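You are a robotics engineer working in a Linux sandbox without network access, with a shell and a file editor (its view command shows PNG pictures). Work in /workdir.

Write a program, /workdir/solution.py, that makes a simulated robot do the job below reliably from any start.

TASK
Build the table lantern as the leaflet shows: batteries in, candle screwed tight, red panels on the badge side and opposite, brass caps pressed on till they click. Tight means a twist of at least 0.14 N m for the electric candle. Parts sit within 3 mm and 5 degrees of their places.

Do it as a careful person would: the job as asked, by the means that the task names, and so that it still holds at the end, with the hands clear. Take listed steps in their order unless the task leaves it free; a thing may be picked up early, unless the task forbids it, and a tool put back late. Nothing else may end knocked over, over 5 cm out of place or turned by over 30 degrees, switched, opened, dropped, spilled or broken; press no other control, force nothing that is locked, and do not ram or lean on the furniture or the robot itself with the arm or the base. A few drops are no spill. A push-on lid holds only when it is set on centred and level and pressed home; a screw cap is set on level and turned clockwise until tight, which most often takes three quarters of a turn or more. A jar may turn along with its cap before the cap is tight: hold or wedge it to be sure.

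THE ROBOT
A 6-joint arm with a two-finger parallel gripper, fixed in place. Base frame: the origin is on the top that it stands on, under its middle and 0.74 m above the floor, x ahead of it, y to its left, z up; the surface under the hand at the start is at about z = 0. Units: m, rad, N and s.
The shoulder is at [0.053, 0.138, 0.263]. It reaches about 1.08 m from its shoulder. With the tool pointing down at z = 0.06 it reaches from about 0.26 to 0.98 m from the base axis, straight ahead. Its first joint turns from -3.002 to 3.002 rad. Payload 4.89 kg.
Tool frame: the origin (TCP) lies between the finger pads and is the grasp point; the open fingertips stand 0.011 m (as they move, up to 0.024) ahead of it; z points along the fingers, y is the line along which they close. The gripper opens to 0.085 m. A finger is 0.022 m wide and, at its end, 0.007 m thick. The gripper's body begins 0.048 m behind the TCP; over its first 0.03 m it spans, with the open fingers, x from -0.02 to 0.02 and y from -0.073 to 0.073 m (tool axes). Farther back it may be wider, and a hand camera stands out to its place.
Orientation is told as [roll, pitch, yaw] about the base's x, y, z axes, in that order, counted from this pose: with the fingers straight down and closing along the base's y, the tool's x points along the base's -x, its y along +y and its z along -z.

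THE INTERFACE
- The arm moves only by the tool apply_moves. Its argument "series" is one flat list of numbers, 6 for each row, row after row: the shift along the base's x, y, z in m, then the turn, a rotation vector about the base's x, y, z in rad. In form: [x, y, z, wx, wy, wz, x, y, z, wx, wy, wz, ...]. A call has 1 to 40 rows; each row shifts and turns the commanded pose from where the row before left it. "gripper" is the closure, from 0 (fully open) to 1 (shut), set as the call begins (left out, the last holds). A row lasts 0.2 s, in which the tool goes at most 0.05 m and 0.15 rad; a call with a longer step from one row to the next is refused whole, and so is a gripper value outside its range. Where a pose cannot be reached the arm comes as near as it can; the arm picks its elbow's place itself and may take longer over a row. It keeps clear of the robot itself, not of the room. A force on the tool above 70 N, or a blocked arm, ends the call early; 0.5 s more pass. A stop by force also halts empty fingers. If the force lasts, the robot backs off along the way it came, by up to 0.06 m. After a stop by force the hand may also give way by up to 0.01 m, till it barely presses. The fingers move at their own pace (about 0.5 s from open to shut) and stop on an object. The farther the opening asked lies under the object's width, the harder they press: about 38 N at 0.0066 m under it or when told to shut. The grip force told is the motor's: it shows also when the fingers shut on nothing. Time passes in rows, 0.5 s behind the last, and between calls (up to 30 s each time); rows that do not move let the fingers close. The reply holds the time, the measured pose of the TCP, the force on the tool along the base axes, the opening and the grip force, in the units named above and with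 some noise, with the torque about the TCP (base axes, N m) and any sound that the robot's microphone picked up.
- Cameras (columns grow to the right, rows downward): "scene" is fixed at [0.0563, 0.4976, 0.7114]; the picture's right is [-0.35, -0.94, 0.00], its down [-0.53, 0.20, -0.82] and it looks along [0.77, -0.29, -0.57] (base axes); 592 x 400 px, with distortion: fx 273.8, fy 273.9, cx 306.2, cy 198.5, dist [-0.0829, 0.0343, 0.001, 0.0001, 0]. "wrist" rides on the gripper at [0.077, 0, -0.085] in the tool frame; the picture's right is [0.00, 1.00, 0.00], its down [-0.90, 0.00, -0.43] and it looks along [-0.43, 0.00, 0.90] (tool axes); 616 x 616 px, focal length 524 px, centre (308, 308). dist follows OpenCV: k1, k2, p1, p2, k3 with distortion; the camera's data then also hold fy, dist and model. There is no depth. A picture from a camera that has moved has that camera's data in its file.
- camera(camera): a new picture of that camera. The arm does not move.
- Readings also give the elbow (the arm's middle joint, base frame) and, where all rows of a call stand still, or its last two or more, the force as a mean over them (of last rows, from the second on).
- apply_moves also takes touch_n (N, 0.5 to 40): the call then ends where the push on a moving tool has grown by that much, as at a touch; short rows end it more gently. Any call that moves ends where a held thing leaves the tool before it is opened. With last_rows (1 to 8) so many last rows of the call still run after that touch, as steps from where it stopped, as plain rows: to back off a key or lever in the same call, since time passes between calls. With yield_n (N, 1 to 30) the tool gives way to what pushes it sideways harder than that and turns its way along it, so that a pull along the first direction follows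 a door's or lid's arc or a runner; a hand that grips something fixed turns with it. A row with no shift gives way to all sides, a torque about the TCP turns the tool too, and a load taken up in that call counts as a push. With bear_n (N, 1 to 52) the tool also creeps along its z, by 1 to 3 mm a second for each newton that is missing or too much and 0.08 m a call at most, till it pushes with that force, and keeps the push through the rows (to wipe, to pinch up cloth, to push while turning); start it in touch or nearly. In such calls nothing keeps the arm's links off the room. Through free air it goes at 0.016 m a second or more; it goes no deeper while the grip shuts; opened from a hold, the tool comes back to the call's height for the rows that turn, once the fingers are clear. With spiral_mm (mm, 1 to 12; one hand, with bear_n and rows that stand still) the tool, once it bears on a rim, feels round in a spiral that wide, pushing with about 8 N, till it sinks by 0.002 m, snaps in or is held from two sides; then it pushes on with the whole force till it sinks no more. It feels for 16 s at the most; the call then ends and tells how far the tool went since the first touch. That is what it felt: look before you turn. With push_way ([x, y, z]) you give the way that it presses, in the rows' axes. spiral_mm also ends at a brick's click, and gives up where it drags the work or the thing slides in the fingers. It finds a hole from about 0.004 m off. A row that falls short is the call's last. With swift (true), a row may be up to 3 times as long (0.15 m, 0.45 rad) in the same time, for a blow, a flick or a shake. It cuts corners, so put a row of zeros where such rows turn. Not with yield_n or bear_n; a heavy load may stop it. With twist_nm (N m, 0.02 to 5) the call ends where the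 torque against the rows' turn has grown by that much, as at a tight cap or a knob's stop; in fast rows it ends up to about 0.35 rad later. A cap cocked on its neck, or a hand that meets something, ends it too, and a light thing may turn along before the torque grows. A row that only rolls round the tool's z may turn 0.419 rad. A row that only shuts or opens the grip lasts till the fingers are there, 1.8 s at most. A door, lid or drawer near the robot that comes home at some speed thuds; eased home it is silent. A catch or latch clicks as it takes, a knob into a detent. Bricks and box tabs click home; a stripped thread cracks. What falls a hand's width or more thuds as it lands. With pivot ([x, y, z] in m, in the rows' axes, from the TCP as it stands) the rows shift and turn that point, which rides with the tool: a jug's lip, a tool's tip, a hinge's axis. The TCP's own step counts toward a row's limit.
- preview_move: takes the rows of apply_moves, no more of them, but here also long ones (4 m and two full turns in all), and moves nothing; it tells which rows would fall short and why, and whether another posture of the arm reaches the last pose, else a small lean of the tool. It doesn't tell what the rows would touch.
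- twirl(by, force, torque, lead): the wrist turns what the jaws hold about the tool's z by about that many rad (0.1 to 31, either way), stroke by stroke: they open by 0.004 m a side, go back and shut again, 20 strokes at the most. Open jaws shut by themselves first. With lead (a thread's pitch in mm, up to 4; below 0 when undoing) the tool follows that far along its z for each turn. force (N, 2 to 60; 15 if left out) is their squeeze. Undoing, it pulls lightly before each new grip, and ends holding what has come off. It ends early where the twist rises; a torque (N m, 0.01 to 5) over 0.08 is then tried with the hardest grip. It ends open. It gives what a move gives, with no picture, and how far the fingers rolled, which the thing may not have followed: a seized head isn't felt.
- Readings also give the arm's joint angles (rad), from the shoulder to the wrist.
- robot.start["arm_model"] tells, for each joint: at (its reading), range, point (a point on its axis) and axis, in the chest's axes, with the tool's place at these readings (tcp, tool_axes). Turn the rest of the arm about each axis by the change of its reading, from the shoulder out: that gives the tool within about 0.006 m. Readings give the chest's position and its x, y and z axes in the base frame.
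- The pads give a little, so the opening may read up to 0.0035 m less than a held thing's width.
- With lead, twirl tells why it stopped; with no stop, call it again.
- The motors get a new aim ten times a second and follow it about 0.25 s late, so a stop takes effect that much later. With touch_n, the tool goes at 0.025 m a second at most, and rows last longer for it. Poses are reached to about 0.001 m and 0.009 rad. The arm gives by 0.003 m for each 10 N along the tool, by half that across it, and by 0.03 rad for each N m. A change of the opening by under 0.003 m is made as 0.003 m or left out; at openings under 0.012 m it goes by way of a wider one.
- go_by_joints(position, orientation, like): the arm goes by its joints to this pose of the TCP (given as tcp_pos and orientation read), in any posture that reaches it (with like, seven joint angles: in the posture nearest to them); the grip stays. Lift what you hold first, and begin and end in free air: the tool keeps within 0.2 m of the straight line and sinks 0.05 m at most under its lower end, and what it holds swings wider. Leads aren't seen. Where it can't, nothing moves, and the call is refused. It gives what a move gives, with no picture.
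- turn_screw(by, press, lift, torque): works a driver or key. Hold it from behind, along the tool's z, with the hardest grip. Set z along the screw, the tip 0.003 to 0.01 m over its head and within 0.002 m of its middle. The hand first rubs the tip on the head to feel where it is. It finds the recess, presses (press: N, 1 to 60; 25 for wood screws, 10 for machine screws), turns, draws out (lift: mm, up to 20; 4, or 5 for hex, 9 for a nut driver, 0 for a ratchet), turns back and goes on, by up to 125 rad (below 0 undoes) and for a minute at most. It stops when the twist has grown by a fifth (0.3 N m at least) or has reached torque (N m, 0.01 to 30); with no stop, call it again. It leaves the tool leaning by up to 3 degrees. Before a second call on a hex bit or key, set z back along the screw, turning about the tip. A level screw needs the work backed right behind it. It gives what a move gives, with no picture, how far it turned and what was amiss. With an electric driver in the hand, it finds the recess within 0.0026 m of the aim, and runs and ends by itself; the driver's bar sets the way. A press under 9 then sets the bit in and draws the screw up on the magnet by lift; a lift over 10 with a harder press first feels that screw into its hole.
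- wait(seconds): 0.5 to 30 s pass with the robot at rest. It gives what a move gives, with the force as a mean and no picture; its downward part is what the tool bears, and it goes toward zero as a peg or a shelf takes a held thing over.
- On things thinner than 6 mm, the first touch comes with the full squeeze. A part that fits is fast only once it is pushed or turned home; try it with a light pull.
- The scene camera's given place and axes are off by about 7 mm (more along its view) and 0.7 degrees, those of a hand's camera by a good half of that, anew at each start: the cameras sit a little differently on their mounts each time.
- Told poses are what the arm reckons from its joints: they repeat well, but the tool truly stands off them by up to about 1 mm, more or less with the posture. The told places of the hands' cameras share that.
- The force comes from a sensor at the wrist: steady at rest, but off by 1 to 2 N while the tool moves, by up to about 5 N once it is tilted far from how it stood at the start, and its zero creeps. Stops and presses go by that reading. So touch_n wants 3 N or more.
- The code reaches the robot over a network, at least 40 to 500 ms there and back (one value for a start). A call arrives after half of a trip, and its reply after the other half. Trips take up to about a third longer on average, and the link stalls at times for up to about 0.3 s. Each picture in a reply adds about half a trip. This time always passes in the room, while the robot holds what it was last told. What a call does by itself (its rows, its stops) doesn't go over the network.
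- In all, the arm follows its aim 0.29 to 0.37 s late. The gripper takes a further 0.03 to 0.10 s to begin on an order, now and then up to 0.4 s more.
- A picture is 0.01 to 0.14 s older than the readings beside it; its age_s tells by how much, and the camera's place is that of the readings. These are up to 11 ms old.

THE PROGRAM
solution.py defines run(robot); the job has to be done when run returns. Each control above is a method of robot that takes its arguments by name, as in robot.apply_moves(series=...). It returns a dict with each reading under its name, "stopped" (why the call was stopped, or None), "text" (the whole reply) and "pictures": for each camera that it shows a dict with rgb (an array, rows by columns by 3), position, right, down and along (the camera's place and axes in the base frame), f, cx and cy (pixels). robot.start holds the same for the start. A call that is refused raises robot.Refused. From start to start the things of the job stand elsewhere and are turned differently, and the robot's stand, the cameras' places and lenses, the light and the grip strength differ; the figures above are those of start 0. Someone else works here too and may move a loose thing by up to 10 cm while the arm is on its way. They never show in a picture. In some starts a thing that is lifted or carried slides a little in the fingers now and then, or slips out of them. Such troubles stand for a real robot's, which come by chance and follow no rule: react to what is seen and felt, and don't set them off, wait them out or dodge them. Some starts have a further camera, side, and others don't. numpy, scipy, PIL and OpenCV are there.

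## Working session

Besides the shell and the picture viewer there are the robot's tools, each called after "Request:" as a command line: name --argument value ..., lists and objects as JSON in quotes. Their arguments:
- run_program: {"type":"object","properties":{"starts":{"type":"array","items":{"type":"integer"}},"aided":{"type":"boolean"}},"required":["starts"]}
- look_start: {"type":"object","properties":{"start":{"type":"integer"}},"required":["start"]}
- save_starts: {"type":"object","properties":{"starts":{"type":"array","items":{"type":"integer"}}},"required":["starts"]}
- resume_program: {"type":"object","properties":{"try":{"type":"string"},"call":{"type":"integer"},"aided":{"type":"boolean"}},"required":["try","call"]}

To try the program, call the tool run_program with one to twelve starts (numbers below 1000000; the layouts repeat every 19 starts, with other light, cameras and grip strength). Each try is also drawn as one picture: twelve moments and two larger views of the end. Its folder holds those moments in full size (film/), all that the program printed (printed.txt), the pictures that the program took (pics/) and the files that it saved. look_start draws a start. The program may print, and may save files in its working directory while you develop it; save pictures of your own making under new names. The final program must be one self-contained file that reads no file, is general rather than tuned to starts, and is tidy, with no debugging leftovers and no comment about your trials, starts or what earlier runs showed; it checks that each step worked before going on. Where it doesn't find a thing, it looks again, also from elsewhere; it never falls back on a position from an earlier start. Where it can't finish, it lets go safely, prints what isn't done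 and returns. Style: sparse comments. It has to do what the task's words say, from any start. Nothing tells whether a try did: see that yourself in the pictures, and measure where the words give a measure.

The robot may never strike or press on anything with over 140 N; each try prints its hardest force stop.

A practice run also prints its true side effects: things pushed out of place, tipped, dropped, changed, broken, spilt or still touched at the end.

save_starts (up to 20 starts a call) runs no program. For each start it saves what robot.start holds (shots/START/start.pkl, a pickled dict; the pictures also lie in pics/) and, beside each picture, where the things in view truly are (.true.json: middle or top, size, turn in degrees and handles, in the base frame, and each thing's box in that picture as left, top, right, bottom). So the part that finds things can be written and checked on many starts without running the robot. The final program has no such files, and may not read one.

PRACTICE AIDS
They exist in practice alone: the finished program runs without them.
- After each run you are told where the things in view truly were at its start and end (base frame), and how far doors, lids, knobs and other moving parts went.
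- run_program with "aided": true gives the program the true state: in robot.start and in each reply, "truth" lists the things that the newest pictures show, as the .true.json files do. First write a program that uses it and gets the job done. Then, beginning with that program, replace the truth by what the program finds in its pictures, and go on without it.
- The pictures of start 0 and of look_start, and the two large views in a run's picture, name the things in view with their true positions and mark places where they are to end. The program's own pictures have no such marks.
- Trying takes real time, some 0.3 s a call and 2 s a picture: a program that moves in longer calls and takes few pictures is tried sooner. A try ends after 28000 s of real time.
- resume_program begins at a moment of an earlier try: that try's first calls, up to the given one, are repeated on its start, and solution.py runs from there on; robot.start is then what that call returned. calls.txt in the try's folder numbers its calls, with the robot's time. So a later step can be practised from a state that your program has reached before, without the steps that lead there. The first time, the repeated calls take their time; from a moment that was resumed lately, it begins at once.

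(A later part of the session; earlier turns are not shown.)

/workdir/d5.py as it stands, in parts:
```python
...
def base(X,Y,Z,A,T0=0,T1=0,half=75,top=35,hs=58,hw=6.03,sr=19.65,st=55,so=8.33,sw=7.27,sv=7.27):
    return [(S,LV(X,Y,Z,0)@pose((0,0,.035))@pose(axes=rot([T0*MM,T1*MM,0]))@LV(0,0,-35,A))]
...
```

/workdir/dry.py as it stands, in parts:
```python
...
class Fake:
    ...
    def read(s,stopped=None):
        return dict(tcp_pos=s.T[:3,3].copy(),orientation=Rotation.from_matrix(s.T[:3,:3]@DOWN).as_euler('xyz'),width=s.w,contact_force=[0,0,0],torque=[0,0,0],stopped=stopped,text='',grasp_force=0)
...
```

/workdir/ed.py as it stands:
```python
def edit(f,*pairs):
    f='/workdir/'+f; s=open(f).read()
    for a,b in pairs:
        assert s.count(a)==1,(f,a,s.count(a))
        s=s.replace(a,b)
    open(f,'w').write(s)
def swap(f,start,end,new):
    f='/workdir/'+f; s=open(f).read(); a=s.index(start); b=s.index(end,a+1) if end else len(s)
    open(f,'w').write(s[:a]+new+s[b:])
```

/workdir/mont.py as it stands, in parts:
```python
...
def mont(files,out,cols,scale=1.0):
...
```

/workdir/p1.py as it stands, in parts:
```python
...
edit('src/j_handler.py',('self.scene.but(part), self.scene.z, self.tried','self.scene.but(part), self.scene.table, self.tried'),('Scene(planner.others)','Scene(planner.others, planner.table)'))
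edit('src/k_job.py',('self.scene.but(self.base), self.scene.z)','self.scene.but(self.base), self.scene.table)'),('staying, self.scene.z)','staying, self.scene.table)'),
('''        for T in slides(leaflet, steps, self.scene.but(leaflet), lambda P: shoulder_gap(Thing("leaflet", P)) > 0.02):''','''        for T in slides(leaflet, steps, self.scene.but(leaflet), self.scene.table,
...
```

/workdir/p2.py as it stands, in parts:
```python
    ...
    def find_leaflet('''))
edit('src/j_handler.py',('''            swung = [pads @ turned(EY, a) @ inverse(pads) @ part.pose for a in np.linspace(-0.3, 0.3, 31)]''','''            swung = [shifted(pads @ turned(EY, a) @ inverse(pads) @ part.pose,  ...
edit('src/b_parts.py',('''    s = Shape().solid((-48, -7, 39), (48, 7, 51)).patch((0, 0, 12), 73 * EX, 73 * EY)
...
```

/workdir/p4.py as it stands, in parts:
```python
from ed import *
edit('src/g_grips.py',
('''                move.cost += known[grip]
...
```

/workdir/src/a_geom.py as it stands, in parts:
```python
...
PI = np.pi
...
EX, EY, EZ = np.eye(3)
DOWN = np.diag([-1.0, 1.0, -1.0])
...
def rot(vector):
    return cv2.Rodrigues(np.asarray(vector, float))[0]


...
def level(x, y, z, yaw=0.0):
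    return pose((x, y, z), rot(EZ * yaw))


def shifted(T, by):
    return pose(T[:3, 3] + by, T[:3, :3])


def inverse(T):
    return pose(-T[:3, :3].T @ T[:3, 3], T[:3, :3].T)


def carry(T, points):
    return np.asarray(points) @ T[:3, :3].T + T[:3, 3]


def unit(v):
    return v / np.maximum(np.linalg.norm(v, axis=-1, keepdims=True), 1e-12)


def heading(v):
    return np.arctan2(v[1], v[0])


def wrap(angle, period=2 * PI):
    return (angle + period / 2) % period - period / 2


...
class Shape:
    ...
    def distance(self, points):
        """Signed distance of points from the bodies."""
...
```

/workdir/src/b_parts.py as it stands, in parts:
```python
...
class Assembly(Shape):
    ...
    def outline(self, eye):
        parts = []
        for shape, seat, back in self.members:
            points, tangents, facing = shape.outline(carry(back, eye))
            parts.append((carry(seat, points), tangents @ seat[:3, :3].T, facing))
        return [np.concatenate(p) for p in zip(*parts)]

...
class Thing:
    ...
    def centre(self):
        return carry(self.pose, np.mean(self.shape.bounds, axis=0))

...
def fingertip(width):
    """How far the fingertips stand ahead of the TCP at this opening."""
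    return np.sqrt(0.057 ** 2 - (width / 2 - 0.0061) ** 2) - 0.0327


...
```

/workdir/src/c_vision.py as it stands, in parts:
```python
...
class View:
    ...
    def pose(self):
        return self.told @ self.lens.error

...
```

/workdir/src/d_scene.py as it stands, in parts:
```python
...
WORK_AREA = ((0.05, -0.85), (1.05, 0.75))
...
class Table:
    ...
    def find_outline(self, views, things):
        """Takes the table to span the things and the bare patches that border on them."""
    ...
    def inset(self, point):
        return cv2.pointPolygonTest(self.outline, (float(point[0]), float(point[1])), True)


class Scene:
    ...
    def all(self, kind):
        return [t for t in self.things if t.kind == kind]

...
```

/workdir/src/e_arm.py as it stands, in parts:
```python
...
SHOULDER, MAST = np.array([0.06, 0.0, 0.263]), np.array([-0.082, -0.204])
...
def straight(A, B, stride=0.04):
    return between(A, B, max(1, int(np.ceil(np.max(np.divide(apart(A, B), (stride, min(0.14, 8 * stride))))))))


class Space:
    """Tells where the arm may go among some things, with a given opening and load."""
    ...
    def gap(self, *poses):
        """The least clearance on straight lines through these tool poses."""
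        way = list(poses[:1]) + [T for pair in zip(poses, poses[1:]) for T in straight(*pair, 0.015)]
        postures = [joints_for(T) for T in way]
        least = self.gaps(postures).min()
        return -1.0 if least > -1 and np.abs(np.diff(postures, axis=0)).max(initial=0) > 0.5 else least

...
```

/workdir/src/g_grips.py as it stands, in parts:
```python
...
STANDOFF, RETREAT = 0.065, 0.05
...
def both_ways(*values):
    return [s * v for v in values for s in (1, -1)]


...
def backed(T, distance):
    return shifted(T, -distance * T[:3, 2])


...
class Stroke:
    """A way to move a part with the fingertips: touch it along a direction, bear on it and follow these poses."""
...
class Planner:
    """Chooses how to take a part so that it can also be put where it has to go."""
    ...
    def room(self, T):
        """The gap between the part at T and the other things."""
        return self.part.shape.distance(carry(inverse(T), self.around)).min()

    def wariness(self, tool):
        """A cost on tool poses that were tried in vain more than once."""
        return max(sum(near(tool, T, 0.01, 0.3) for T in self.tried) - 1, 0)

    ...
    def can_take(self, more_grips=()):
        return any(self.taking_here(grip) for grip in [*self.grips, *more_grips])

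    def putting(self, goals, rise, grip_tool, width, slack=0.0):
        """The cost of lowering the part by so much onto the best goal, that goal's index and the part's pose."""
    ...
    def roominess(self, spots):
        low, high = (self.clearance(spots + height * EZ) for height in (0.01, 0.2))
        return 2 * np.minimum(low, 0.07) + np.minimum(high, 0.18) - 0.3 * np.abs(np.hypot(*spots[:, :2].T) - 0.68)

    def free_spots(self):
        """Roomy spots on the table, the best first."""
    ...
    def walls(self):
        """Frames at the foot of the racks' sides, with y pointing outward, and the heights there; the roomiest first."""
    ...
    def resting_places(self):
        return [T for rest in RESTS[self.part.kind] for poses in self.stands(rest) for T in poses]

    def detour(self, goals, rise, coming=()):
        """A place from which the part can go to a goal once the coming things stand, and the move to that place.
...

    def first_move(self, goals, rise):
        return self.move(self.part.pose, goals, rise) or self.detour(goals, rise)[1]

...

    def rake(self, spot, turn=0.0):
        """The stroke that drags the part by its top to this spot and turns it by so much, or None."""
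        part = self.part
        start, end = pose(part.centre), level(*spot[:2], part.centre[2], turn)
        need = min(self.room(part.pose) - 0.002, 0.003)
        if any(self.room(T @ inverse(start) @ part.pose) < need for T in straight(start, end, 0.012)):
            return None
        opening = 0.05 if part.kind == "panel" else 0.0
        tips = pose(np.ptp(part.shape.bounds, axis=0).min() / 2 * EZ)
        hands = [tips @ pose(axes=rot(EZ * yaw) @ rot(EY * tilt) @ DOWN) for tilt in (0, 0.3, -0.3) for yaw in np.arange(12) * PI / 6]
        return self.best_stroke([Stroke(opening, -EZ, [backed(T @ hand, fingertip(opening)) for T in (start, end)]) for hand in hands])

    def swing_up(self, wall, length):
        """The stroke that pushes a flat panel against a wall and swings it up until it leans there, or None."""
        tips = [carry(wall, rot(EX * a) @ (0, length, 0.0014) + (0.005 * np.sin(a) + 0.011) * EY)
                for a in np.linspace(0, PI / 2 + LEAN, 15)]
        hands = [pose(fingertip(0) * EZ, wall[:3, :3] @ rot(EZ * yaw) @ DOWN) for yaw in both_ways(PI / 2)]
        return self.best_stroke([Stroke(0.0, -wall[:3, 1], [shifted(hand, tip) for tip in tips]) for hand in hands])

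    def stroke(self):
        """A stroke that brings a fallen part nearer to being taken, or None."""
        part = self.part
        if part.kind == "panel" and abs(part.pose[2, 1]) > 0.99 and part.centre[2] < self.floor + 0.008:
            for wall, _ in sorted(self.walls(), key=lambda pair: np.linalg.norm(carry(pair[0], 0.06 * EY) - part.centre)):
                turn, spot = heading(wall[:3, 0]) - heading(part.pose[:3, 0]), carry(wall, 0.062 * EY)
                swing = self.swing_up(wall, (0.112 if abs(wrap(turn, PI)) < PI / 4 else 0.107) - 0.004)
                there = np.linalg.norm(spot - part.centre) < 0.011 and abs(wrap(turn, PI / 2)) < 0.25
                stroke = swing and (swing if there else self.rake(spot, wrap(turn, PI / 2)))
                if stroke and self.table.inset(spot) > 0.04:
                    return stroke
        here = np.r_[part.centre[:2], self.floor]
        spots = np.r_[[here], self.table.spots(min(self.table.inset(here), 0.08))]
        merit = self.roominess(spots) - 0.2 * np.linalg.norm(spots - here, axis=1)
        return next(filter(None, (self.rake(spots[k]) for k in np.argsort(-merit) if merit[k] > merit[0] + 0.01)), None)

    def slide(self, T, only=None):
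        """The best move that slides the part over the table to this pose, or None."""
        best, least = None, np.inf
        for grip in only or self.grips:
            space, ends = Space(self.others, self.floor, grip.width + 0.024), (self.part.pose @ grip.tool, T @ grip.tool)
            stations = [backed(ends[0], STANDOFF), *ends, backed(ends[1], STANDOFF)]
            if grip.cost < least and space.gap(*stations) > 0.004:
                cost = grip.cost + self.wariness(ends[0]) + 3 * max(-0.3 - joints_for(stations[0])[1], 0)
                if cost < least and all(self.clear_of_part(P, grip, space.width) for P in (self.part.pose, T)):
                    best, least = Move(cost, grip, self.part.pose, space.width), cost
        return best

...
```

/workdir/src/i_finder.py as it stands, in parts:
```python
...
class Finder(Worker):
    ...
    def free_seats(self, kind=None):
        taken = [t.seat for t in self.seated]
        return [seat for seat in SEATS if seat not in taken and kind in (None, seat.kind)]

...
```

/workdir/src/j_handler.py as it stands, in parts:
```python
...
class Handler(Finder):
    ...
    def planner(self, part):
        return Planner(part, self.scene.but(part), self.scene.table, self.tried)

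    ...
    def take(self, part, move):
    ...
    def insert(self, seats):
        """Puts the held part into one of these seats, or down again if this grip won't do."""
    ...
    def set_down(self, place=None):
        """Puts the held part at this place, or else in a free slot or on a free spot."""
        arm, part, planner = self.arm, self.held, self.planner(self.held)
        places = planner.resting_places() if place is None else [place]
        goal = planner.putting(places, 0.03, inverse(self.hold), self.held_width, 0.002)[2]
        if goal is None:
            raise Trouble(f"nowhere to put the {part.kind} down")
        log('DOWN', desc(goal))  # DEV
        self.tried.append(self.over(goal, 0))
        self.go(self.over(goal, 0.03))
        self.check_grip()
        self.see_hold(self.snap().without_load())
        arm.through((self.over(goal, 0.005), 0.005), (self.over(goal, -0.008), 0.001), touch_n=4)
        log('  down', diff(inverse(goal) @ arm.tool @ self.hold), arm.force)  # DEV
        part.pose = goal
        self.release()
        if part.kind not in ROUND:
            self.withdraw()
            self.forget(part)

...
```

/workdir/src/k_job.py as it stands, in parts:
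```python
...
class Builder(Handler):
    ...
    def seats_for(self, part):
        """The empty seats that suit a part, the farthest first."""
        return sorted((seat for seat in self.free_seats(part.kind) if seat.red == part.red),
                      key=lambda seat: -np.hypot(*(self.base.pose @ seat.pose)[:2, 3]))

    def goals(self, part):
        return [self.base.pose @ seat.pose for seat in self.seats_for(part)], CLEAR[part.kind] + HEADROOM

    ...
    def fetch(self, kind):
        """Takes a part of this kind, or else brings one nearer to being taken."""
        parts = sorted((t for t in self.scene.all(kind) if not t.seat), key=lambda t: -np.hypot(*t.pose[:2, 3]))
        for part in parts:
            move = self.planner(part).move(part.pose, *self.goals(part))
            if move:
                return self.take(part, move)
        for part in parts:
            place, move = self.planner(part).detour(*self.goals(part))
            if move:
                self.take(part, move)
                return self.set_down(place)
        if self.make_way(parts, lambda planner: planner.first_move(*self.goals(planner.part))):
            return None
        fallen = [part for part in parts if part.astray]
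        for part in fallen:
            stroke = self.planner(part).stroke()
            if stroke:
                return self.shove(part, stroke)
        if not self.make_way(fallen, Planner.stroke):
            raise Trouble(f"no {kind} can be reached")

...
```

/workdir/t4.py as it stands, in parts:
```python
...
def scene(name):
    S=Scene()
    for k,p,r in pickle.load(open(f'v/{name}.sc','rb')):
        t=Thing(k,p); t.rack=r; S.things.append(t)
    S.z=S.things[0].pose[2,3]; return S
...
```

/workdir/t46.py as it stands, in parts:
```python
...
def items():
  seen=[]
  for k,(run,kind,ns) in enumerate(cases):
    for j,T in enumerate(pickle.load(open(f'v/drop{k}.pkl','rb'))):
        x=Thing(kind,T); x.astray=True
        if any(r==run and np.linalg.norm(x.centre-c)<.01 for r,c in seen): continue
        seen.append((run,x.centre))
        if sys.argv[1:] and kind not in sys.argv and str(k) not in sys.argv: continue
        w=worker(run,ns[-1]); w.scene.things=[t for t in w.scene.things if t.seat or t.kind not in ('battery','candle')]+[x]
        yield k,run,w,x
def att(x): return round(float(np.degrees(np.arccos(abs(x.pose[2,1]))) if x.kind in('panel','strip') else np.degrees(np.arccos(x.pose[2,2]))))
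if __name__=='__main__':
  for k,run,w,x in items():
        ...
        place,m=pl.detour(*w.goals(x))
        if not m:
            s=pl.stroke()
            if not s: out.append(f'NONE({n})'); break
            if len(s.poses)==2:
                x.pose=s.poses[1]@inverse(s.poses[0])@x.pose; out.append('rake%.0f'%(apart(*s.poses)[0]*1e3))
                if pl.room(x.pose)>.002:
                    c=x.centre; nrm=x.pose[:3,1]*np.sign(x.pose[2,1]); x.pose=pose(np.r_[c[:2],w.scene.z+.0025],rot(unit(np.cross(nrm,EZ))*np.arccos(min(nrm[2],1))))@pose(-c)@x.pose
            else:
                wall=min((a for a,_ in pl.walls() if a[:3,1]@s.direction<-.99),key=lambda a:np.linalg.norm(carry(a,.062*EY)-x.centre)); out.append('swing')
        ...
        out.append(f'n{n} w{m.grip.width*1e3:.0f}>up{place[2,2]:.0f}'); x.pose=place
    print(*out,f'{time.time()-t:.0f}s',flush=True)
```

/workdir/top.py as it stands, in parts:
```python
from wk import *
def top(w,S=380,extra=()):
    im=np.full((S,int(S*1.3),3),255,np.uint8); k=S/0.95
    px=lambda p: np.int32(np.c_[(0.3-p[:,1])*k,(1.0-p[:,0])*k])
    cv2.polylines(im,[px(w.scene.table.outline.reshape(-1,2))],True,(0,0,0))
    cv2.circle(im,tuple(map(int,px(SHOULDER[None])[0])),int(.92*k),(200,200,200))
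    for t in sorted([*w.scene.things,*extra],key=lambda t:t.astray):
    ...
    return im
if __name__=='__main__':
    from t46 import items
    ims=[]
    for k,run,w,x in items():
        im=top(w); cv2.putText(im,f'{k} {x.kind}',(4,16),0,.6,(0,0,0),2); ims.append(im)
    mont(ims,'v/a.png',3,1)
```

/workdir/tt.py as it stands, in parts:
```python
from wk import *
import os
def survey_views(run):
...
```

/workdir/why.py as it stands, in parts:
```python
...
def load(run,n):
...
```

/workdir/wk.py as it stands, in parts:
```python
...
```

```bash
cd /workdir && cat > t48.py <<'E'
from t46 import *
for k,run,w,x in items():
    pl=w.planner(x); none=Planner(x,[],w.scene.table)
    cl=carry(x.pose,x.shape.cloud)
    print(k,x.kind,(x.centre*1e3).round(),'att',att(x),'zrange',((cl[:,2].min()-w.scene.z)*1e3).round(),((cl[:,2].max()-w.scene.z)*1e3).round(),'r',np.hypot(*(x.centre-SHOULDER)[:2]).round(3),'room',round(pl.room(x.pose)*1e3),'inset',round(w.scene.table.inset(x.centre)*1e3),
      'free grips',sum(bool(none.taking_here(g)) for g in none.grips+none.rough),
      'near',[(t.kind,round(t.shape.distance(carry(inverse(t.pose),cl)).min()*1e3)) for t in pl.others if t.shape.distance(carry(inverse(t.pose),cl)).min()<.04])
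E
python3 t48.py 1 4 9 10 21 22 23 29; grep -n "class Table" -A42 src/d_scene.py; grep -n "^RESTS" -B3 -A8 src/*.py | cut -d- -f3- | head -30
```

```text
1 strip [ 821. -534.   36.] att 1 zrange 13.0 19.0 r 0.929 room -1 inset 80 free grips 50 near [('strip rack', -1), ('strip', 10)]
4 panel [ 753. -818.   25.] att 1 zrange 1.0 8.0 r 1.071 room 26 inset 25 free grips 0 near [('panel rack', 26), ('strip rack', 27)]
4 panel [ 630. -553.   80.] att 84 zrange 4.0 116.0 r 0.794 room 1 inset 270 free grips 98 near [('panel rack', -5)]
9 panel [ 637. -726.   33.] att 10 zrange 0.0 27.0 r 0.928 room 0 inset 104 free grips 41 near [('panel rack', 1)]
10 panel [ 768. -368.   45.] att 20 zrange 1.0 50.0 r 0.798 room 1 inset 132 free grips 75 near [('base', 1), ('post', 3), ('post', 4), ('strip rack', 35)]
10 panel [ 684. -301.   78.] att 1 zrange 55.0 61.0 r 0.693 room 0 inset 216 free grips 106 near [('base', 0), ('post', 8), ('post', 14), ('post', 11), ('post', 8)]
21 panel [ 684. -564.   60.] att 17 zrange 20.0 61.0 r 0.841 room -1 inset 175 free grips 20 near [('panel rack', 2), ('panel', 5), ('strip rack', 22), ('strip', 31), ('strip', 0), ('strip', 6), ('strip', 10)]
21 panel [ 706. -431.   59.] att 39 zrange 1.0 78.0 r 0.777 room 3 inset 151 free grips 129 near [('base', 14), ('post', 20), ('panel rack', 4), ('strip rack', 0), ('strip', 21)]
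22 strip [ 760. -614.   39.] att 14 zrange 11.0 27.0 r 0.931 room -1 inset 99 free grips 56 near [('strip rack', -3), ('strip', -2), ('strip', 10)]
23 strip [ 703. -494.   36.] att 3 zrange 12.0 19.0 r 0.811 room -1 inset 155 free grips 40 near [('base', 35), ('panel rack', 3), ('strip rack', -1), ('strip', 35)]
29 panel [ 905. -436.   24.] att 1 zrange 0.0 6.0 r 0.951 room 1 inset 2 free grips 0 near [('strip rack', 4), ('strip', 17)]
165:class Table:
166-    def __init__(self):
167-        self.z, self.outline = 0.0, None
168-
169-    def grid(self, step):
170-        x, y = np.meshgrid(*(np.arange(low, high, step) for low, high in zip(*WORK_AREA)))
171-        return np.dstack([x, y, 0 * x + self.z])
172-
173-    def find_outline(self, views, things):
174-        """Takes the table to span the things and the bare patches that border on them."""
175-        grid, votes = self.grid(0.01), 0
176-        points = grid.reshape(-1, 3)
177-        for view in views:
178-            votes = votes + view.sees(points, things) * np.where(bare(sample(view.tints, view.project(points))), 1, -1)
179-        clear = cv2.erode((votes > 0).reshape(grid.shape[:2]).astype(np.uint8), None)
180-        patches = cv2.connectedComponents(clear)[1].ravel()
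181-        taken = np.concatenate([carry(t.pose, t.shape.cloud) for t in things if t.kind != "leaflet"])
182-        bordering = patches[(patches > 0) & (cdist(points, taken[::10]).min(1) < 0.05)]
183-        self.outline = cv2.convexHull(np.r_[taken, points[np.isin(patches, bordering)]][:, :2].astype(np.float32))
184-
185-    def spots(self, inset):
186-        return np.array([spot for spot in self.grid(0.02).reshape(-1, 3) if self.inset(spot) > inset])
187-
188-    def inset(self, point):
189-        return cv2.pointPolygonTest(self.outline, (float(point[0]), float(point[1])), True)
190-
191-
192-class Scene:
193-    def __init__(self, things, table):
194-        self.things, self.table = list(things), table
195-
196-    @property
197-    def z(self):
198-        return self.table.z
199-
200-    def all(self, kind):
201-        return [t for t in self.things if t.kind == kind]
202-
203-    def but(self, *left_out):
204-        return [t for t in self.things if t not in left_out]
205-
206-    def find_base(self, plan, lens):
207-        """The base, or None. Its look from several places also gives a first idea of how the camera sits."""


# the ways in which a part can be put down and gripped again, the upright one first
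src/d_scene.py:45:RESTS = {
    "battery": [pose(), tipped(1, 7.1)],
    "candle": [pose(), tipped(1, 24)],
    "cap": [pose(), tipped(1, 9)],
    "post": [pose()] + [tipped(1, 9) @ turned(EZ, k * PI / 2) for k in range(4)],
    "strip": [pose(), tipped(1, 53.5), tipped(2, 37)],
    "panel": [pose(), tipped(1, 53.5), tipped(2, 112)],
    "frame": [pose(), tipped(0.7, 65), tipped(0.7, 65) @ turned(EZ, PI / 2)],
}
```

```bash
cd /workdir && cat ed.py && cp -r src src_bak_043 && python3 - <<'E'
import sys; sys.path.insert(0,'/workdir')
s=open('t46.py').read()
s=s.replace("        yield k,run,w,x\n","""        for o in w.scene.all(kind):
            if o is not x and not o.seat and len(w.free_seats(kind))>1 and w.seats_for(o): o.seat=w.seats_for(o)[0]; o.pose=w.base.pose@o.seat.pose
        x.red=w.free_seats(kind)[0].red
        yield k,run,w,x
""")
open('t46.py','w').write(s)
E
python3 t48.py 1 9 10 21 22 23; (timeout 500 python3 t46.py strip > o1.txt & timeout 500 python3 t46.py 9 21 29 > o2.txt; wait); cat o1.txt o2.txt
```

```text
def edit(f,*pairs):
    f='/workdir/'+f; s=open(f).read()
    for a,b in pairs:
        assert s.count(a)==1,(f,a,s.count(a))
        s=s.replace(a,b)
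    open(f,'w').write(s)
def swap(f,start,end,new):
    f='/workdir/'+f; s=open(f).read(); a=s.index(start); b=s.index(end,a+1) if end else len(s)
    open(f,'w').write(s[:a]+new+s[b:])
1 strip [ 821. -534.   36.] att 1 zrange 13.0 19.0 r 0.929 room -1 inset 80 free grips 50 near [('strip rack', -1)]
9 panel [ 637. -726.   33.] att 10 zrange 0.0 27.0 r 0.928 room 0 inset 104 free grips 41 near [('panel rack', 1)]
10 panel [ 768. -368.   45.] att 20 zrange 1.0 50.0 r 0.798 room 1 inset 132 free grips 75 near [('base', 1), ('post', 3), ('post', 4), ('panel', -2), ('strip rack', 35)]
10 panel [ 684. -301.   78.] att 1 zrange 55.0 61.0 r 0.693 room 0 inset 216 free grips 106 near [('base', 0), ('post', 8), ('post', 14), ('post', 11), ('post', 8), ('panel', -2)]
21 panel [ 684. -564.   60.] att 17 zrange 20.0 61.0 r 0.841 room -1 inset 175 free grips 20 near [('panel rack', 2), ('strip rack', 22), ('strip', 31), ('strip', 0), ('strip', 6), ('strip', 10)]
21 panel [ 706. -431.   59.] att 39 zrange 1.0 78.0 r 0.777 room 3 inset 151 free grips 129 near [('base', 14), ('post', 20), ('panel rack', 4), ('strip rack', 0), ('strip', 21)]
22 strip [ 760. -614.   39.] att 14 zrange 11.0 27.0 r 0.931 room -1 inset 99 free grips 56 near [('strip rack', -3)]
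23 strip [ 703. -494.   36.] att 3 zrange 12.0 19.0 r 0.811 room -1 inset 155 free grips 40 near [('base', 35), ('panel rack', 3), ('strip rack', -1)]
1 1 t73 strip [ 821 -534   36] 1 n1 w37>up0 SEAT 11s
0 6 101 strip [ 731 -531   42] 26 n2 w37>up0 SEAT 5s
0 16 106 strip [ 761 -298   50] 29 rake56 NONE(0) 3s
1 17 106 strip [ 767 -232   36] 36 rake224 n4 w37>up0 SEAT 29s
0 22 108 strip [ 760 -614   39] 14 rake191 NONE(0) 15s
0 23 108 strip [ 703 -494   36] 3 rake108 NONE(0) 14s
1 32 111 strip [ 755 -454   43] 25 n1 w17>up1 SEAT 3s
0 33 111 strip [ 771 -470   36] 20 n22 w37>up0 SEAT 4s
0 9 103 panel [ 637 -726   33] 10 rake25 NONE(0) 1s
0 21 108 panel [ 684 -564   60] 17 rake189 NONE(0) 14s
1 21 108 panel [ 706 -431   59] 39 n8 w17>up0 n80 w5>up1 SEAT 5s
0 29 111 panel [ 905 -436   24] 1 NONE(0) 9s
```

```bash
cd /workdir && sed -i "s/    print(\*out,f'{time.time()-t:.0f}s',flush=True)/    print(*out,(x.centre*1e3).round().astype(int),att(x),round(pl.room(x.pose)*1e3),f'{time.time()-t:.0f}s',flush=True); pickle.dump(x.pose,open(f'v\/end{k}.pkl','wb'))/" t46.py && (timeout 500 python3 t46.py 16 22 23 > o1.txt & timeout 500 python3 t46.py 9 21 > o2.txt; wait); cat o1.txt o2.txt; cat > t49.py <<'E'
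from t46 import *
from top import top
ims=[]
for k,run,w,x in items():
    y=Thing(x.kind,pickle.load(open(f'v/end{k}.pkl','rb'))); y.astray=True
    im=top(w,extra=[y]); cv2.putText(im,f'{k} {x.kind}',(4,16),0,.6,(0,0,0),2); ims.append(im)
mont(ims,'v/a.png',3,1)
E
python3 t49.py 16 22 23 9 21
```

```text
0 16 106 strip [ 761 -298   50] 29 rake56 NONE(0) [ 810 -270   22] 0 13 5s
0 22 108 strip [ 760 -614   39] 14 rake191 NONE(0) [ 650 -770   22] 0 37 22s
0 23 108 strip [ 703 -494   36] 3 rake108 NONE(0) [ 770 -410   22] 0 39 17s
0 9 103 panel [ 637 -726   33] 10 rake25 NONE(0) [ 630 -750   22] 0 5 1s/workdir/t46.py:15: RuntimeWarning: invalid value encountered in arccos
  def att(x): return round(float(np.degrees(np.arccos(abs(x.pose[2,1]))) if x.kind in('panel','strip') else np.degrees(np.arccos(x.pose[2,2]))))
Traceback (most recent call last):
  File "/workdir/t46.py", line 37, in <module>
    print(*out,(x.centre*1e3).round().astype(int),att(x),round(pl.room(x.pose)*1e3),f'{time.time()-t:.0f}s',flush=True); pickle.dump(x.pose,open(f'v/end{k}.pkl','wb'))
                                                  ~~~^^^
  File "/workdir/t46.py", line 15, in att
    def att(x): return round(float(np.degrees(np.arccos(abs(x.pose[2,1]))) if x.kind in('panel','strip') else np.degrees(np.arccos(x.pose[2,2]))))
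                       ~~~~~^^^^^^^^^^^^^^^^^^^^^^^^^^^^^^^^^^^^^^^^^^^^^^^^^^^^^^^^^^^^^^^^^^^^^^^^^^^^^^^^^^^^^^^^^^^^^^^^^^^^^^^^^^^^^^^^^^^^^^
ValueError: cannot convert float NaN to integer
Traceback (most recent call last):
  File "/workdir/t49.py", line 5, in <module>
    y=Thing(x.kind,pickle.load(open(f'v/end{k}.pkl','rb'))); y.astray=True
                               ~~~~^^^^^^^^^^^^^^^^^^^^^^
FileNotFoundError: [Errno 2] No such file or directory: 'v/end21.pkl'
```

View /workdir/v/a.png

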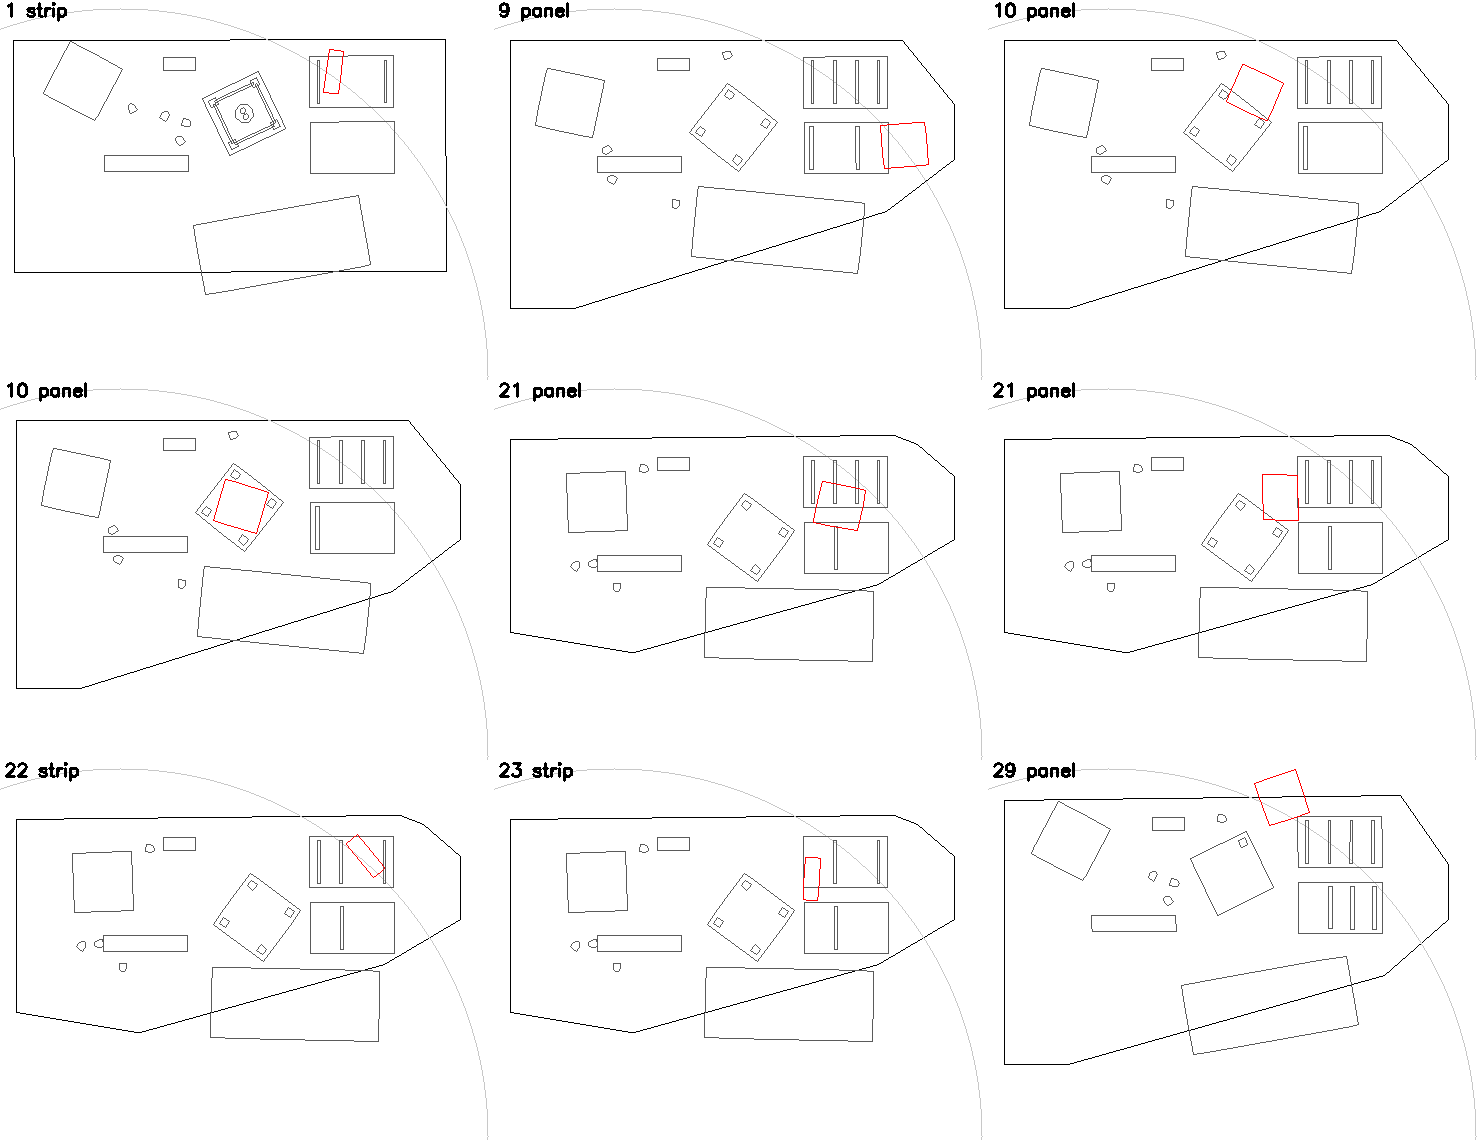

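```bash
cd /workdir && python3 - <<'E'
from wk import *
ims=[cv2.resize(cv2.imread(glob.glob(f'shots/{k}/pics/*scene.png')[0]),(296,200)) for k in range(19)]
mont(ims,'v/a.png',5,1)
print(WORK_AREA)
E
```

```text
((0.05, -0.85), (1.05, 0.75))
```

View /workdir/v/a.png

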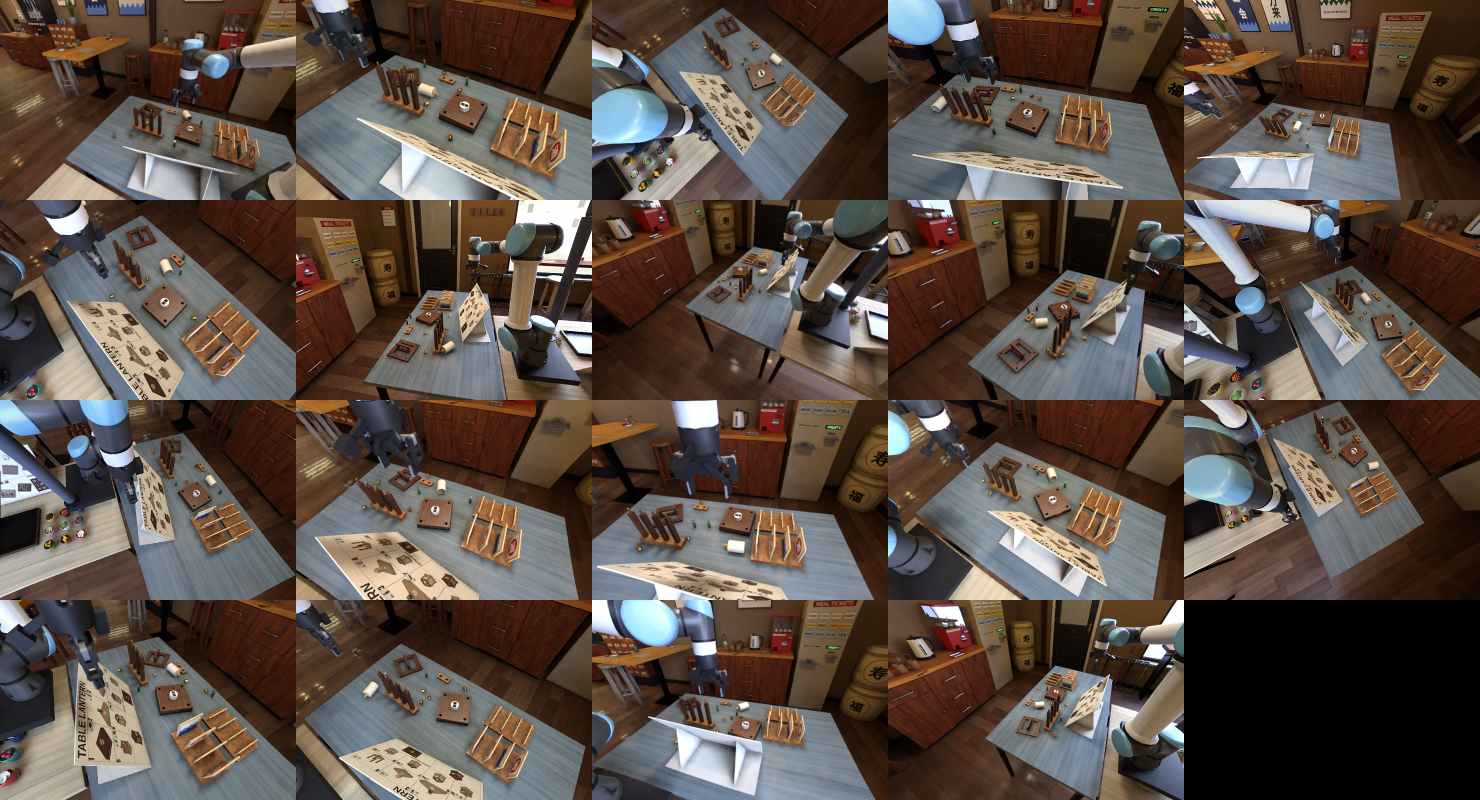

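```bash
cd /workdir && grep -l find_outline t*.py; cat wk.py | head -60; cat $(grep -l find_outline t*.py | tail -1)
```

```text
t41.py
from sv import *
import re
_h=open('harness.py').read()
exec(_h[_h.index('def restore'):]); exec(_h[_h.index('def diff'):_h.index('T0 =')])
class FakeRobot:
    class Refused(Exception): pass
def worker(run,n):
    d=glob.glob(f'/workdir/runs/{run}*')[0]; f=glob.glob(f'{d}/st{n:03d}.pkl')
    s=pickle.load(open(f[0],'rb')) if f else pickle.load(open(f'{d}/v{n:03d}.pkl','rb'))['state']
    l=[l for l in open(d+'/raw.txt') if int(l.split()[0])<=n][-1]
    A=np.array(s['aim']); r=FakeRobot(); r.start=dict(tcp_pos=A[:3,3],orientation=Rotation.from_matrix(A[:3,:3]@DOWN).as_euler('xyz'),width=float(re.search(r' w ([-\d.]+)',l)[1]),contact_force=[0,0,0])
    w=Builder(r); restore(w,s); return w
def nearest(w,T,width=None,k=3):
    sp=w.space(); b=body_balls(joints_for(T),width or sp.width,sp.load); out=[]
    for t in w.scene.but(w.held):
        g=t.shape.distance(carry(inverse(t.pose),b[:,:3]))-b[:,3]; i=g.argmin(); out.append((round(g[i]*1e3,1),t.kind,int(i-len(b)),b[i].round(3)))
    return sorted(out,key=lambda o:o[0])[:k]
from tt import *
for run in sys.argv[1:]:
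    w,vs=survey_views(run); t=time.time(); w.scene.table.find_outline(vs[:10],w.scene.things)
    print(run,round(time.time()-t,1),(cv2.approxPolyDP(w.scene.table.outline,.03,True)[:,0]*100).round().astype(int).tolist())
```

```bash
cd /workdir && cat > t50.py <<'E'
from tt import *
for d in sorted(glob.glob('runs/02[56]_*')+glob.glob('runs/030_*')+glob.glob('runs/033_*')):
    run=d[5:]
    try: w,vs=survey_views(run)
    except Exception as e: print(run,'-'); continue
    w.scene.table.find_outline(vs[:10],w.scene.things)
    o=w.scene.table.outline[:,0]; a=wrap(heading(w.scene.all('panel rack')[0].pose[:3,0]),PI/2)
    r=cv2.minAreaRect(o); b=cv2.boxPoints(r)
    print(run,np.round(r[1],2),round(r[2]),round(np.degrees(a)),(b*100).round().astype(int).tolist())
E
timeout 550 python3 t50.py
```

```text
025_start38 [1.17 0.54] 45 -45 [[-9, -11], [28, -50], [111, 32], [74, 71]]
025_start39 [0.66 1.11] 0 0 [[24, 26], [24, -85], [90, -85], [90, 26]]
025_start40 [0.66 1.11] 0 0 [[24, 26], [24, -85], [90, -85], [90, 26]]
025_start42 [0.68 1.12] 1 0 [[22, 26], [25, -86], [93, -85], [90, 27]]
025_start43 [1.11 0.66] 90 0 [[24, -85], [90, -85], [90, 26], [24, 26]]
025_start44 [0.66 1.07] 1 0 [[24, 21], [25, -86], [92, -85], [90, 22]]
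025_start45 [1.11 0.67] 90 0 [[23, -85], [90, -85], [90, 26], [23, 26]]
025_start46 [1.11 0.59] 90 0 [[31, -85], [90, -85], [90, 26], [31, 26]]
026_start47 [0.66 1.12] 1 0 [[19, 26], [21, -86], [87, -85], [85, 27]]
026_start48 [1.11 0.66] 90 0 [[19, -85], [85, -85], [85, 26], [19, 26]]
026_start49 -
026_start50 [0.67 1.11] 0 0 [[18, 26], [18, -85], [85, -85], [85, 26]]
026_start51 [0.53 1.12] 1 0 [[32, 27], [33, -86], [86, -85], [85, 27]]
026_start52 [1.11 0.53] 90 0 [[37, -85], [90, -85], [90, 26], [37, 26]]
026_start53 [1.11 0.67] 90 0 [[23, -85], [90, -85], [90, 26], [23, 26]]
026_start54 -
026_start55 -
026_start56 [1.11 0.67] 90 0 [[23, -85], [90, -85], [90, 26], [23, 26]]
026_start57 -
030_start63 [1.06 0.67] 90 0 [[23, -85], [90, -85], [90, 21], [23, 21]]
030_start66 [1.11 0.66] 90 0 [[19, -85], [85, -85], [85, 26], [19, 26]]
030_start68 [0.67 1.11] 0 0 [[24, 26], [24, -85], [91, -85], [91, 26]]
030_start73 [1.11 0.66] 90 0 [[24, -85], [90, -85], [90, 26], [24, 26]]
030_start74 [1.11 0.66] 90 0 [[19, -85], [85, -85], [85, 26], [19, 26]]Traceback (most recent call last):
  File "/workdir/t50.py", line 7, in <module>
    o=w.scene.table.outline[:,0]; a=wrap(heading(w.scene.all('panel rack')[0].pose[:3,0]),PI/2)
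                                                 ~~~~~~~~~~~~~~~~~~~~~~~~~^^^
IndexError: list index out of range
```

```bash
cd /workdir && grep -n "outline" harness.py && python3 - <<'E'
import sys; sys.path.insert(0,'/workdir')
from ed import *
edit('src/d_scene.py',
 ('"""Takes the table to span the things and the bare patches that border on them."""','"""Takes the table for the rectangle round the things and the bare patches that border on them."""'),
 ("        self.outline = cv2.convexHull(np.r_[taken, points[np.isin(patches, bordering)]][:, :2].astype(np.float32))\n",
  "        top = np.r_[taken, points[np.isin(patches, bordering)]]\n        self.outline = cv2.boxPoints(cv2.minAreaRect(top[:, :2].astype(np.float32)))\n"))
swap('src/g_grips.py','    def first_move(self','    def swing_up(self','''    def as_it_lies(self, spots):
        """The part's poses on these spots if it were laid down without being righted."""
        part = self.part
        lying = shifted(part.pose, -np.r_[part.centre[:2], carry(part.pose, part.shape.cloud)[:, 2].min()])
        return [level(*spot, yaw) @ lying for spot in spots for yaw in np.arange(12) * PI / 6]

    def removal(self):
        """A roomier place for a fallen part that is hemmed in, and the move to that place."""
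        part, here = self.part, self.roominess(np.r_[self.part.centre[:2], self.floor][None])
        if part.astray and self.can_take(self.rough):
            for T in self.as_it_lies([spot for spot in self.free_spots() if self.roominess(spot[None]) > here + 0.02]):
                move = self.move(part.pose, [T], 0.03, more_grips=self.rough)
                if move:
                    return T, move
        return None, None

    def first_move(self, goals, rise):
        return self.move(self.part.pose, goals, rise) or self.removal()[1] or self.detour(goals, rise)[1]

    def best_stroke(self, strokes):
        space = Space(self.others, self.floor, strokes[0].opening)
        free = (s for s in sorted(strokes, key=lambda s: self.wariness(s.tool))
                if space.gap(s.tool) > 0.003 and space.gap(s.poses[-1]) > 0.003)
        return next((s for s in free if space.gap(*s.approach, *s.poses, shifted(s.poses[-1], 0.04 * EZ)) > 0.003), None)

    def rake(self, spot, turn=0.0):
        """The stroke that drags the part by its top to this spot and turns it by so much, or None."""
        part = self.part
        start = level(*part.centre, heading(part.pose[:3, 0]))
        end = level(*spot[:2], part.centre[2], heading(part.pose[:3, 0]) + turn)
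        need = min(self.room(part.pose) - 0.002, 0.003)
        if any(self.room(T @ inverse(start) @ part.pose) < need for T in straight(end, start, 0.012) + [end]):
            return None
        all_round = np.arange(12) * PI / 6
        spread = {"panel": all_round, "strip": both_ways(PI / 2)}.get(part.kind, ())
        for opening, yaws in ((0.05, spread), (0.0, all_round if abs(turn) < 0.25 else ())):
            hands = [pose(np.ptp(part.shape.bounds, axis=0).min() / 2 * EZ, rot(EZ * yaw) @ rot(EY * tilt) @ DOWN)
                     @ pose((-0.011 * np.sign(tilt), 0, -fingertip(opening))) for tilt in [0] + both_ways(0.3, 0.6) for yaw in yaws]
            stroke = hands and self.best_stroke([Stroke(opening, -EZ, [start @ hand, end @ hand]) for hand in hands])
            if stroke:
                return stroke
        return None

''')
swap('src/g_grips.py','    def stroke(self):','    def slide(self, T, only','''    def walling(self):
        """The stroke that brings a flat panel to the foot of a wall, or stands it up once it is there, or None."""
        part = self.part
        for wall, _ in sorted(self.walls(), key=lambda pair: np.linalg.norm(carry(pair[0], 0.06 * EY) - part.centre)):
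            turn, spot = heading(wall[:3, 0]) - heading(part.pose[:3, 0]), carry(wall, 0.062 * EY)
            swing = self.swing_up(wall, (0.112 if abs(wrap(turn, PI)) < PI / 4 else 0.107) - 0.004)
            there = np.linalg.norm(spot - part.centre) < 0.011 and abs(wrap(turn, PI / 2)) < 0.25
            stroke = swing and (swing if there else self.rake(spot, wrap(turn, PI / 2)))
            if stroke and self.table.inset(spot) > 0.04:
                return stroke
        return None

    def handy(self, spot, turn):
        """Whether a strip could be taken if it lay flat on this spot, turned by so much."""
        axes = rot(EZ * (heading(self.part.pose[:3, 0]) + turn))
        tools = [backed(pose(spot + 0.007 * EZ, axes @ rot(EZ * half) @ rot(EY * tilt) @ DOWN), fingertip(0.04))
                 for tilt in [0] + both_ways(0.37) for half in (0, PI)]
        return any(Space(self.others, self.floor, 0.053).gap(T, backed(T, STANDOFF)) > 0.006 for T in tools)

    def stroke(self):
        """A stroke that brings a fallen part nearer to being taken, or None."""
        part = self.part
        flat = abs(part.pose[2, 1]) > 0.99 and part.centre[2] < self.floor + 0.008
        here = np.r_[part.centre[:2], self.floor]
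        spots = np.r_[[here], self.table.spots(min(self.table.inset(here), 0.08))]
        merit = self.roominess(spots) - 0.2 * np.linalg.norm(spots - here, axis=1)
        strokes = (self.rake(spots[k]) for k in np.argsort(-merit) if merit[k] > merit[0] + 0.01)
        if part.kind == "panel" and flat:
            strokes = itertools.chain([self.walling()], strokes)
        elif part.kind == "strip":
            ends = itertools.product(spots[np.argsort(-merit)[:300]], [0] + both_ways(0.4, 0.8, 1.2) * bool(flat))
            strokes = itertools.chain((self.rake(*end) for end in ends if self.rakes_free(*end) and self.handy(*end)), strokes)
        return next(filter(None, strokes), None)

''')
edit('src/g_grips.py',('''        """The stroke that drags the part by its top to this spot and turns it by so much, or None."""
        part = self.part
''','''        """The stroke that drags the part by its top to this spot and turns it by so much, if it is wanted there."""
        part = self.part
'''),("def rake(self, spot, turn=0.0):","def rake(self, spot, turn=0.0, wanted=lambda spot, turn: True):"),
("""        if any(self.room(T @ inverse(start) @ part.pose) < need for T in straight(end, start, 0.012) + [end]):
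""","""        if any(self.room(T @ inverse(start) @ part.pose) < need for T in straight(start, end, 0.012)) or not wanted(spot, turn):
"""),("(self.rake(*end) for end in ends if self.rakes_free(*end) and self.handy(*end))","(self.rake(*end, self.handy) for end in ends)"))
edit('src/j_handler.py',("""        \"\"\"Puts the held part at this place, or else in a free slot or on a free spot.\"\"\"
        arm, part, planner = self.arm, self.held, self.planner(self.held)
        places = planner.resting_places() if place is None else [place]
        goal = planner.putting(places, 0.03, inverse(self.hold), self.held_width, 0.002)[2]
        if goal is None:
""","""        \"\"\"Puts the held part at this place, or else where it can rest.\"\"\"
        arm, part, planner = self.arm, self.held, self.planner(self.held)
        for places in (planner.resting_places() if place is None else [place], planner.as_it_lies(planner.free_spots())):
            goal = planner.putting(places, 0.03, inverse(self.hold), self.held_width, 0.002)[2]
            if goal is not None:
                break
        else:
"""))
edit('src/k_job.py',("""            place, move = self.planner(part).detour(*self.goals(part))
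            if move:
                self.take(part, move)
                return self.set_down(place)
        if self""","""            place, move = self.planner(part).detour(*self.goals(part))
            if not move:
                place, move = self.planner(part).removal()
            if move:
                self.take(part, move)
                return self.set_down(place)
        if self"""))
edit('t46.py',("        if not m:\n","""        if not m:
            place,m=pl.removal()
            if m: x.pose=place; flatten(w,x); out.append('remove'); continue
        if not m:
"""),("""                if pl.room(x.pose)>.002:
                    c=x.centre; nrm=x.pose[:3,1]*np.sign(x.pose[2,1]); x.pose=pose(np.r_[c[:2],w.scene.z+.0025],rot(unit(np.cross(nrm,EZ))*np.arccos(min(nrm[2],1))))@pose(-c)@x.pose
""","                if pl.room(x.pose)>.002: flatten(w,x)\n"),("if __name__==","""def flatten(w,x):
    c=x.centre; nrm=x.pose[:3,1]*np.sign(x.pose[2,1]); x.pose=pose(np.r_[c[:2],w.scene.z+.0025],rot(unit(np.cross(nrm,EZ))*np.arccos(min(nrm[2],1))))@pose(-c)@x.pose
if __name__=="""),("np.arccos(abs(x.pose[2,1]))","np.arccos(min(1,abs(x.pose[2,1])))"))
E
grep -n "def between" -A10 src/a_geom.py
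```

```text
39:    return dict(err=w.lens.error.tolist(), cast=w.lens.cast.tolist(), z=float(w.scene.z), outline=L(w.scene.table.outline), aim=w.arm.aim.tolist(), held=th.index(w.held) if w.held in th else None, hold=None if w.hold is None else w.hold.tolist(),
51:    if s.get('outline'): w.scene.table.outline = np.array(s['outline'], np.float32)
54:        w.scene.table.outline = carry(P, [(-.27, -.75, 0), (.31, -.75, 0), (.31, .33, 0), (-.27, .33, 0)])[:, :2].astype(np.float32)
80:def between(A, B, steps):
81-    turn = rotvec(B[:3, :3] @ A[:3, :3].T)
82-    return [pose(A[:3, 3] + (B[:3, 3] - A[:3, 3]) * t, rot(turn * t) @ A[:3, :3])
83-            for t in np.arange(1, steps + 1) / steps]
84-
85-
86-# ---------------------------------------------------------------- shapes
87-
88-class Shape:
89-    """Visible edges and solid bodies of a thing. Built in mm, kept in m."""
90-
```

```bash
cd /workdir && sed -i "s/if s.get('outline'): w.scene.table.outline = np.array(s\['outline'\], np.float32)/if s.get('outline'): w.scene.table.outline = cv2.boxPoints(cv2.minAreaRect(np.array(s['outline'], np.float32)))/" harness.py && (timeout 570 python3 t46.py strip post frame > o1.txt 2>&1 & timeout 570 python3 t46.py panel > o2.txt 2>&1; wait); cat o1.txt o2.txt | cut -c1-150
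```

```text
1 0 t66 post [ 562 -315   52] 75 n26 w24>up1 SEAT [ 350 -590  117] 0 153 4s
1 1 t73 strip [ 821 -534   36] 1 n1 w37>up0 SEAT [590  40  73] 84 0 12s
0 6 101 strip [ 731 -531   42] 26 n2 w37>up0 SEAT [ 610 -115   73] 84 0 5s
1 7 101 frame [ 757 -319  253] 0 SEAT [ 757 -319  253] 0 0 0s
1 12 103 frame [751 110  47] 1 SEAT [751 110  47] 1 45 0s
0 16 106 strip [ 761 -298   50] 29 rake302 n7 w37>up0 SEAT [611 -64  73] 84 0 7s
1 17 106 strip [ 767 -232   36] 36 remove n19 w37>up0 SEAT [591  41  73] 84 0 36s
1 18 106 frame [786 -82  55] 8 SEAT [786 -82  55] 8 1 0s
0 22 108 strip [ 760 -614   39] 14 remove n10 w37>up0 SEAT [561 -65  73] 84 0 26s
0 23 108 strip [ 703 -494   36] 3 rake108 rake0 rake0 rake0 rake0 rake0 rake0 rake0 [ 770 -410   22] 0 39 62s
1 27 111 post [ 687 -181   53] 78 n213 w18>up1 SEAT [630 170 117] 0 99 5s
1 28 111 post [711 -57  29] 90 n37 w18>up1 SEAT [630 170 117] 0 99 2s
1 32 111 strip [ 755 -454   43] 25 n1 w17>up1 SEAT [ 563 -506   39] 84 0 3s
0 33 111 strip [ 771 -470   36] 20 n22 w37>up0 SEAT [610 -65  74] 84 0 5s
1 34 111 frame [805  93  46] 0 SEAT [805  93  46] 0 98 0s
1 2 032 panel [715 -49  34] 12 n2 w17>up0 n77 w5>up1 SEAT [559 -65  76] 84 0 5s
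0 3 101 panel [ 715 -480   57] 33 rake245 rake74 swing SEAT [ 566 -556   74] 84 1 2s
0 4 101 panel [ 753 -818   25] 1 NONE(0) [ 753 -818   25] 1 26 1s
1 4 101 panel [ 630 -553   80] 84 SEAT [ 630 -553   80] 84 1 0s
1 8 103 panel [ 679 -296   89] 30 SEAT [ 679 -296   89] 30 -1 0s
0 9 103 panel [ 637 -726   33] 10 rake230 rake99 swing n50 w5>up0 n44 w5>up1 SEAT [ 566 -655   75] 84 0 9s
0 10 103 panel [ 768 -368   45] 20 rake47 NONE(0) [ 810 -390   22] 0 12 2s
1 10 103 panel [ 684 -301   78] 1 n14 w13>up1 SEAT [609 -64  75] 84 0 1s
1 13 106 panel [ 631 -501   80] 84 SEAT [ 631 -501   80] 84 0 0s
0 14 106 panel [ 726 -439   37] 11 n10 w9>up0 n65 w5>up1 SEAT [610 -64  76] 84 0 4s
0 19 108 panel [ 645 -372   85] 32 NONE(0) [ 645 -372   85] 32 -1 164s
1 20 108 panel [ 696 -431   60] 39 n8 w17>up0 n80 w5>up1 SEAT [561 -65  75] 84 0 5s
0 21 108 panel [ 684 -564   60] 17 rake256 rake35 swing n38 w5>up0 n31 w5>up1 SEAT [521 -65  75] 84 0 7s
1 21 108 panel [ 706 -431   59] 39 n8 w17>up0 n80 w5>up1 SEAT [561 -65  75] 84 0 5s
0 29 111 panel [ 905 -436   24] 1 NONE(0) [ 905 -436   24] 1 1 5s
1 30 111 panel [ 703 -381  115] 89 SEAT [ 703 -381  115] 89 -2 0s
```

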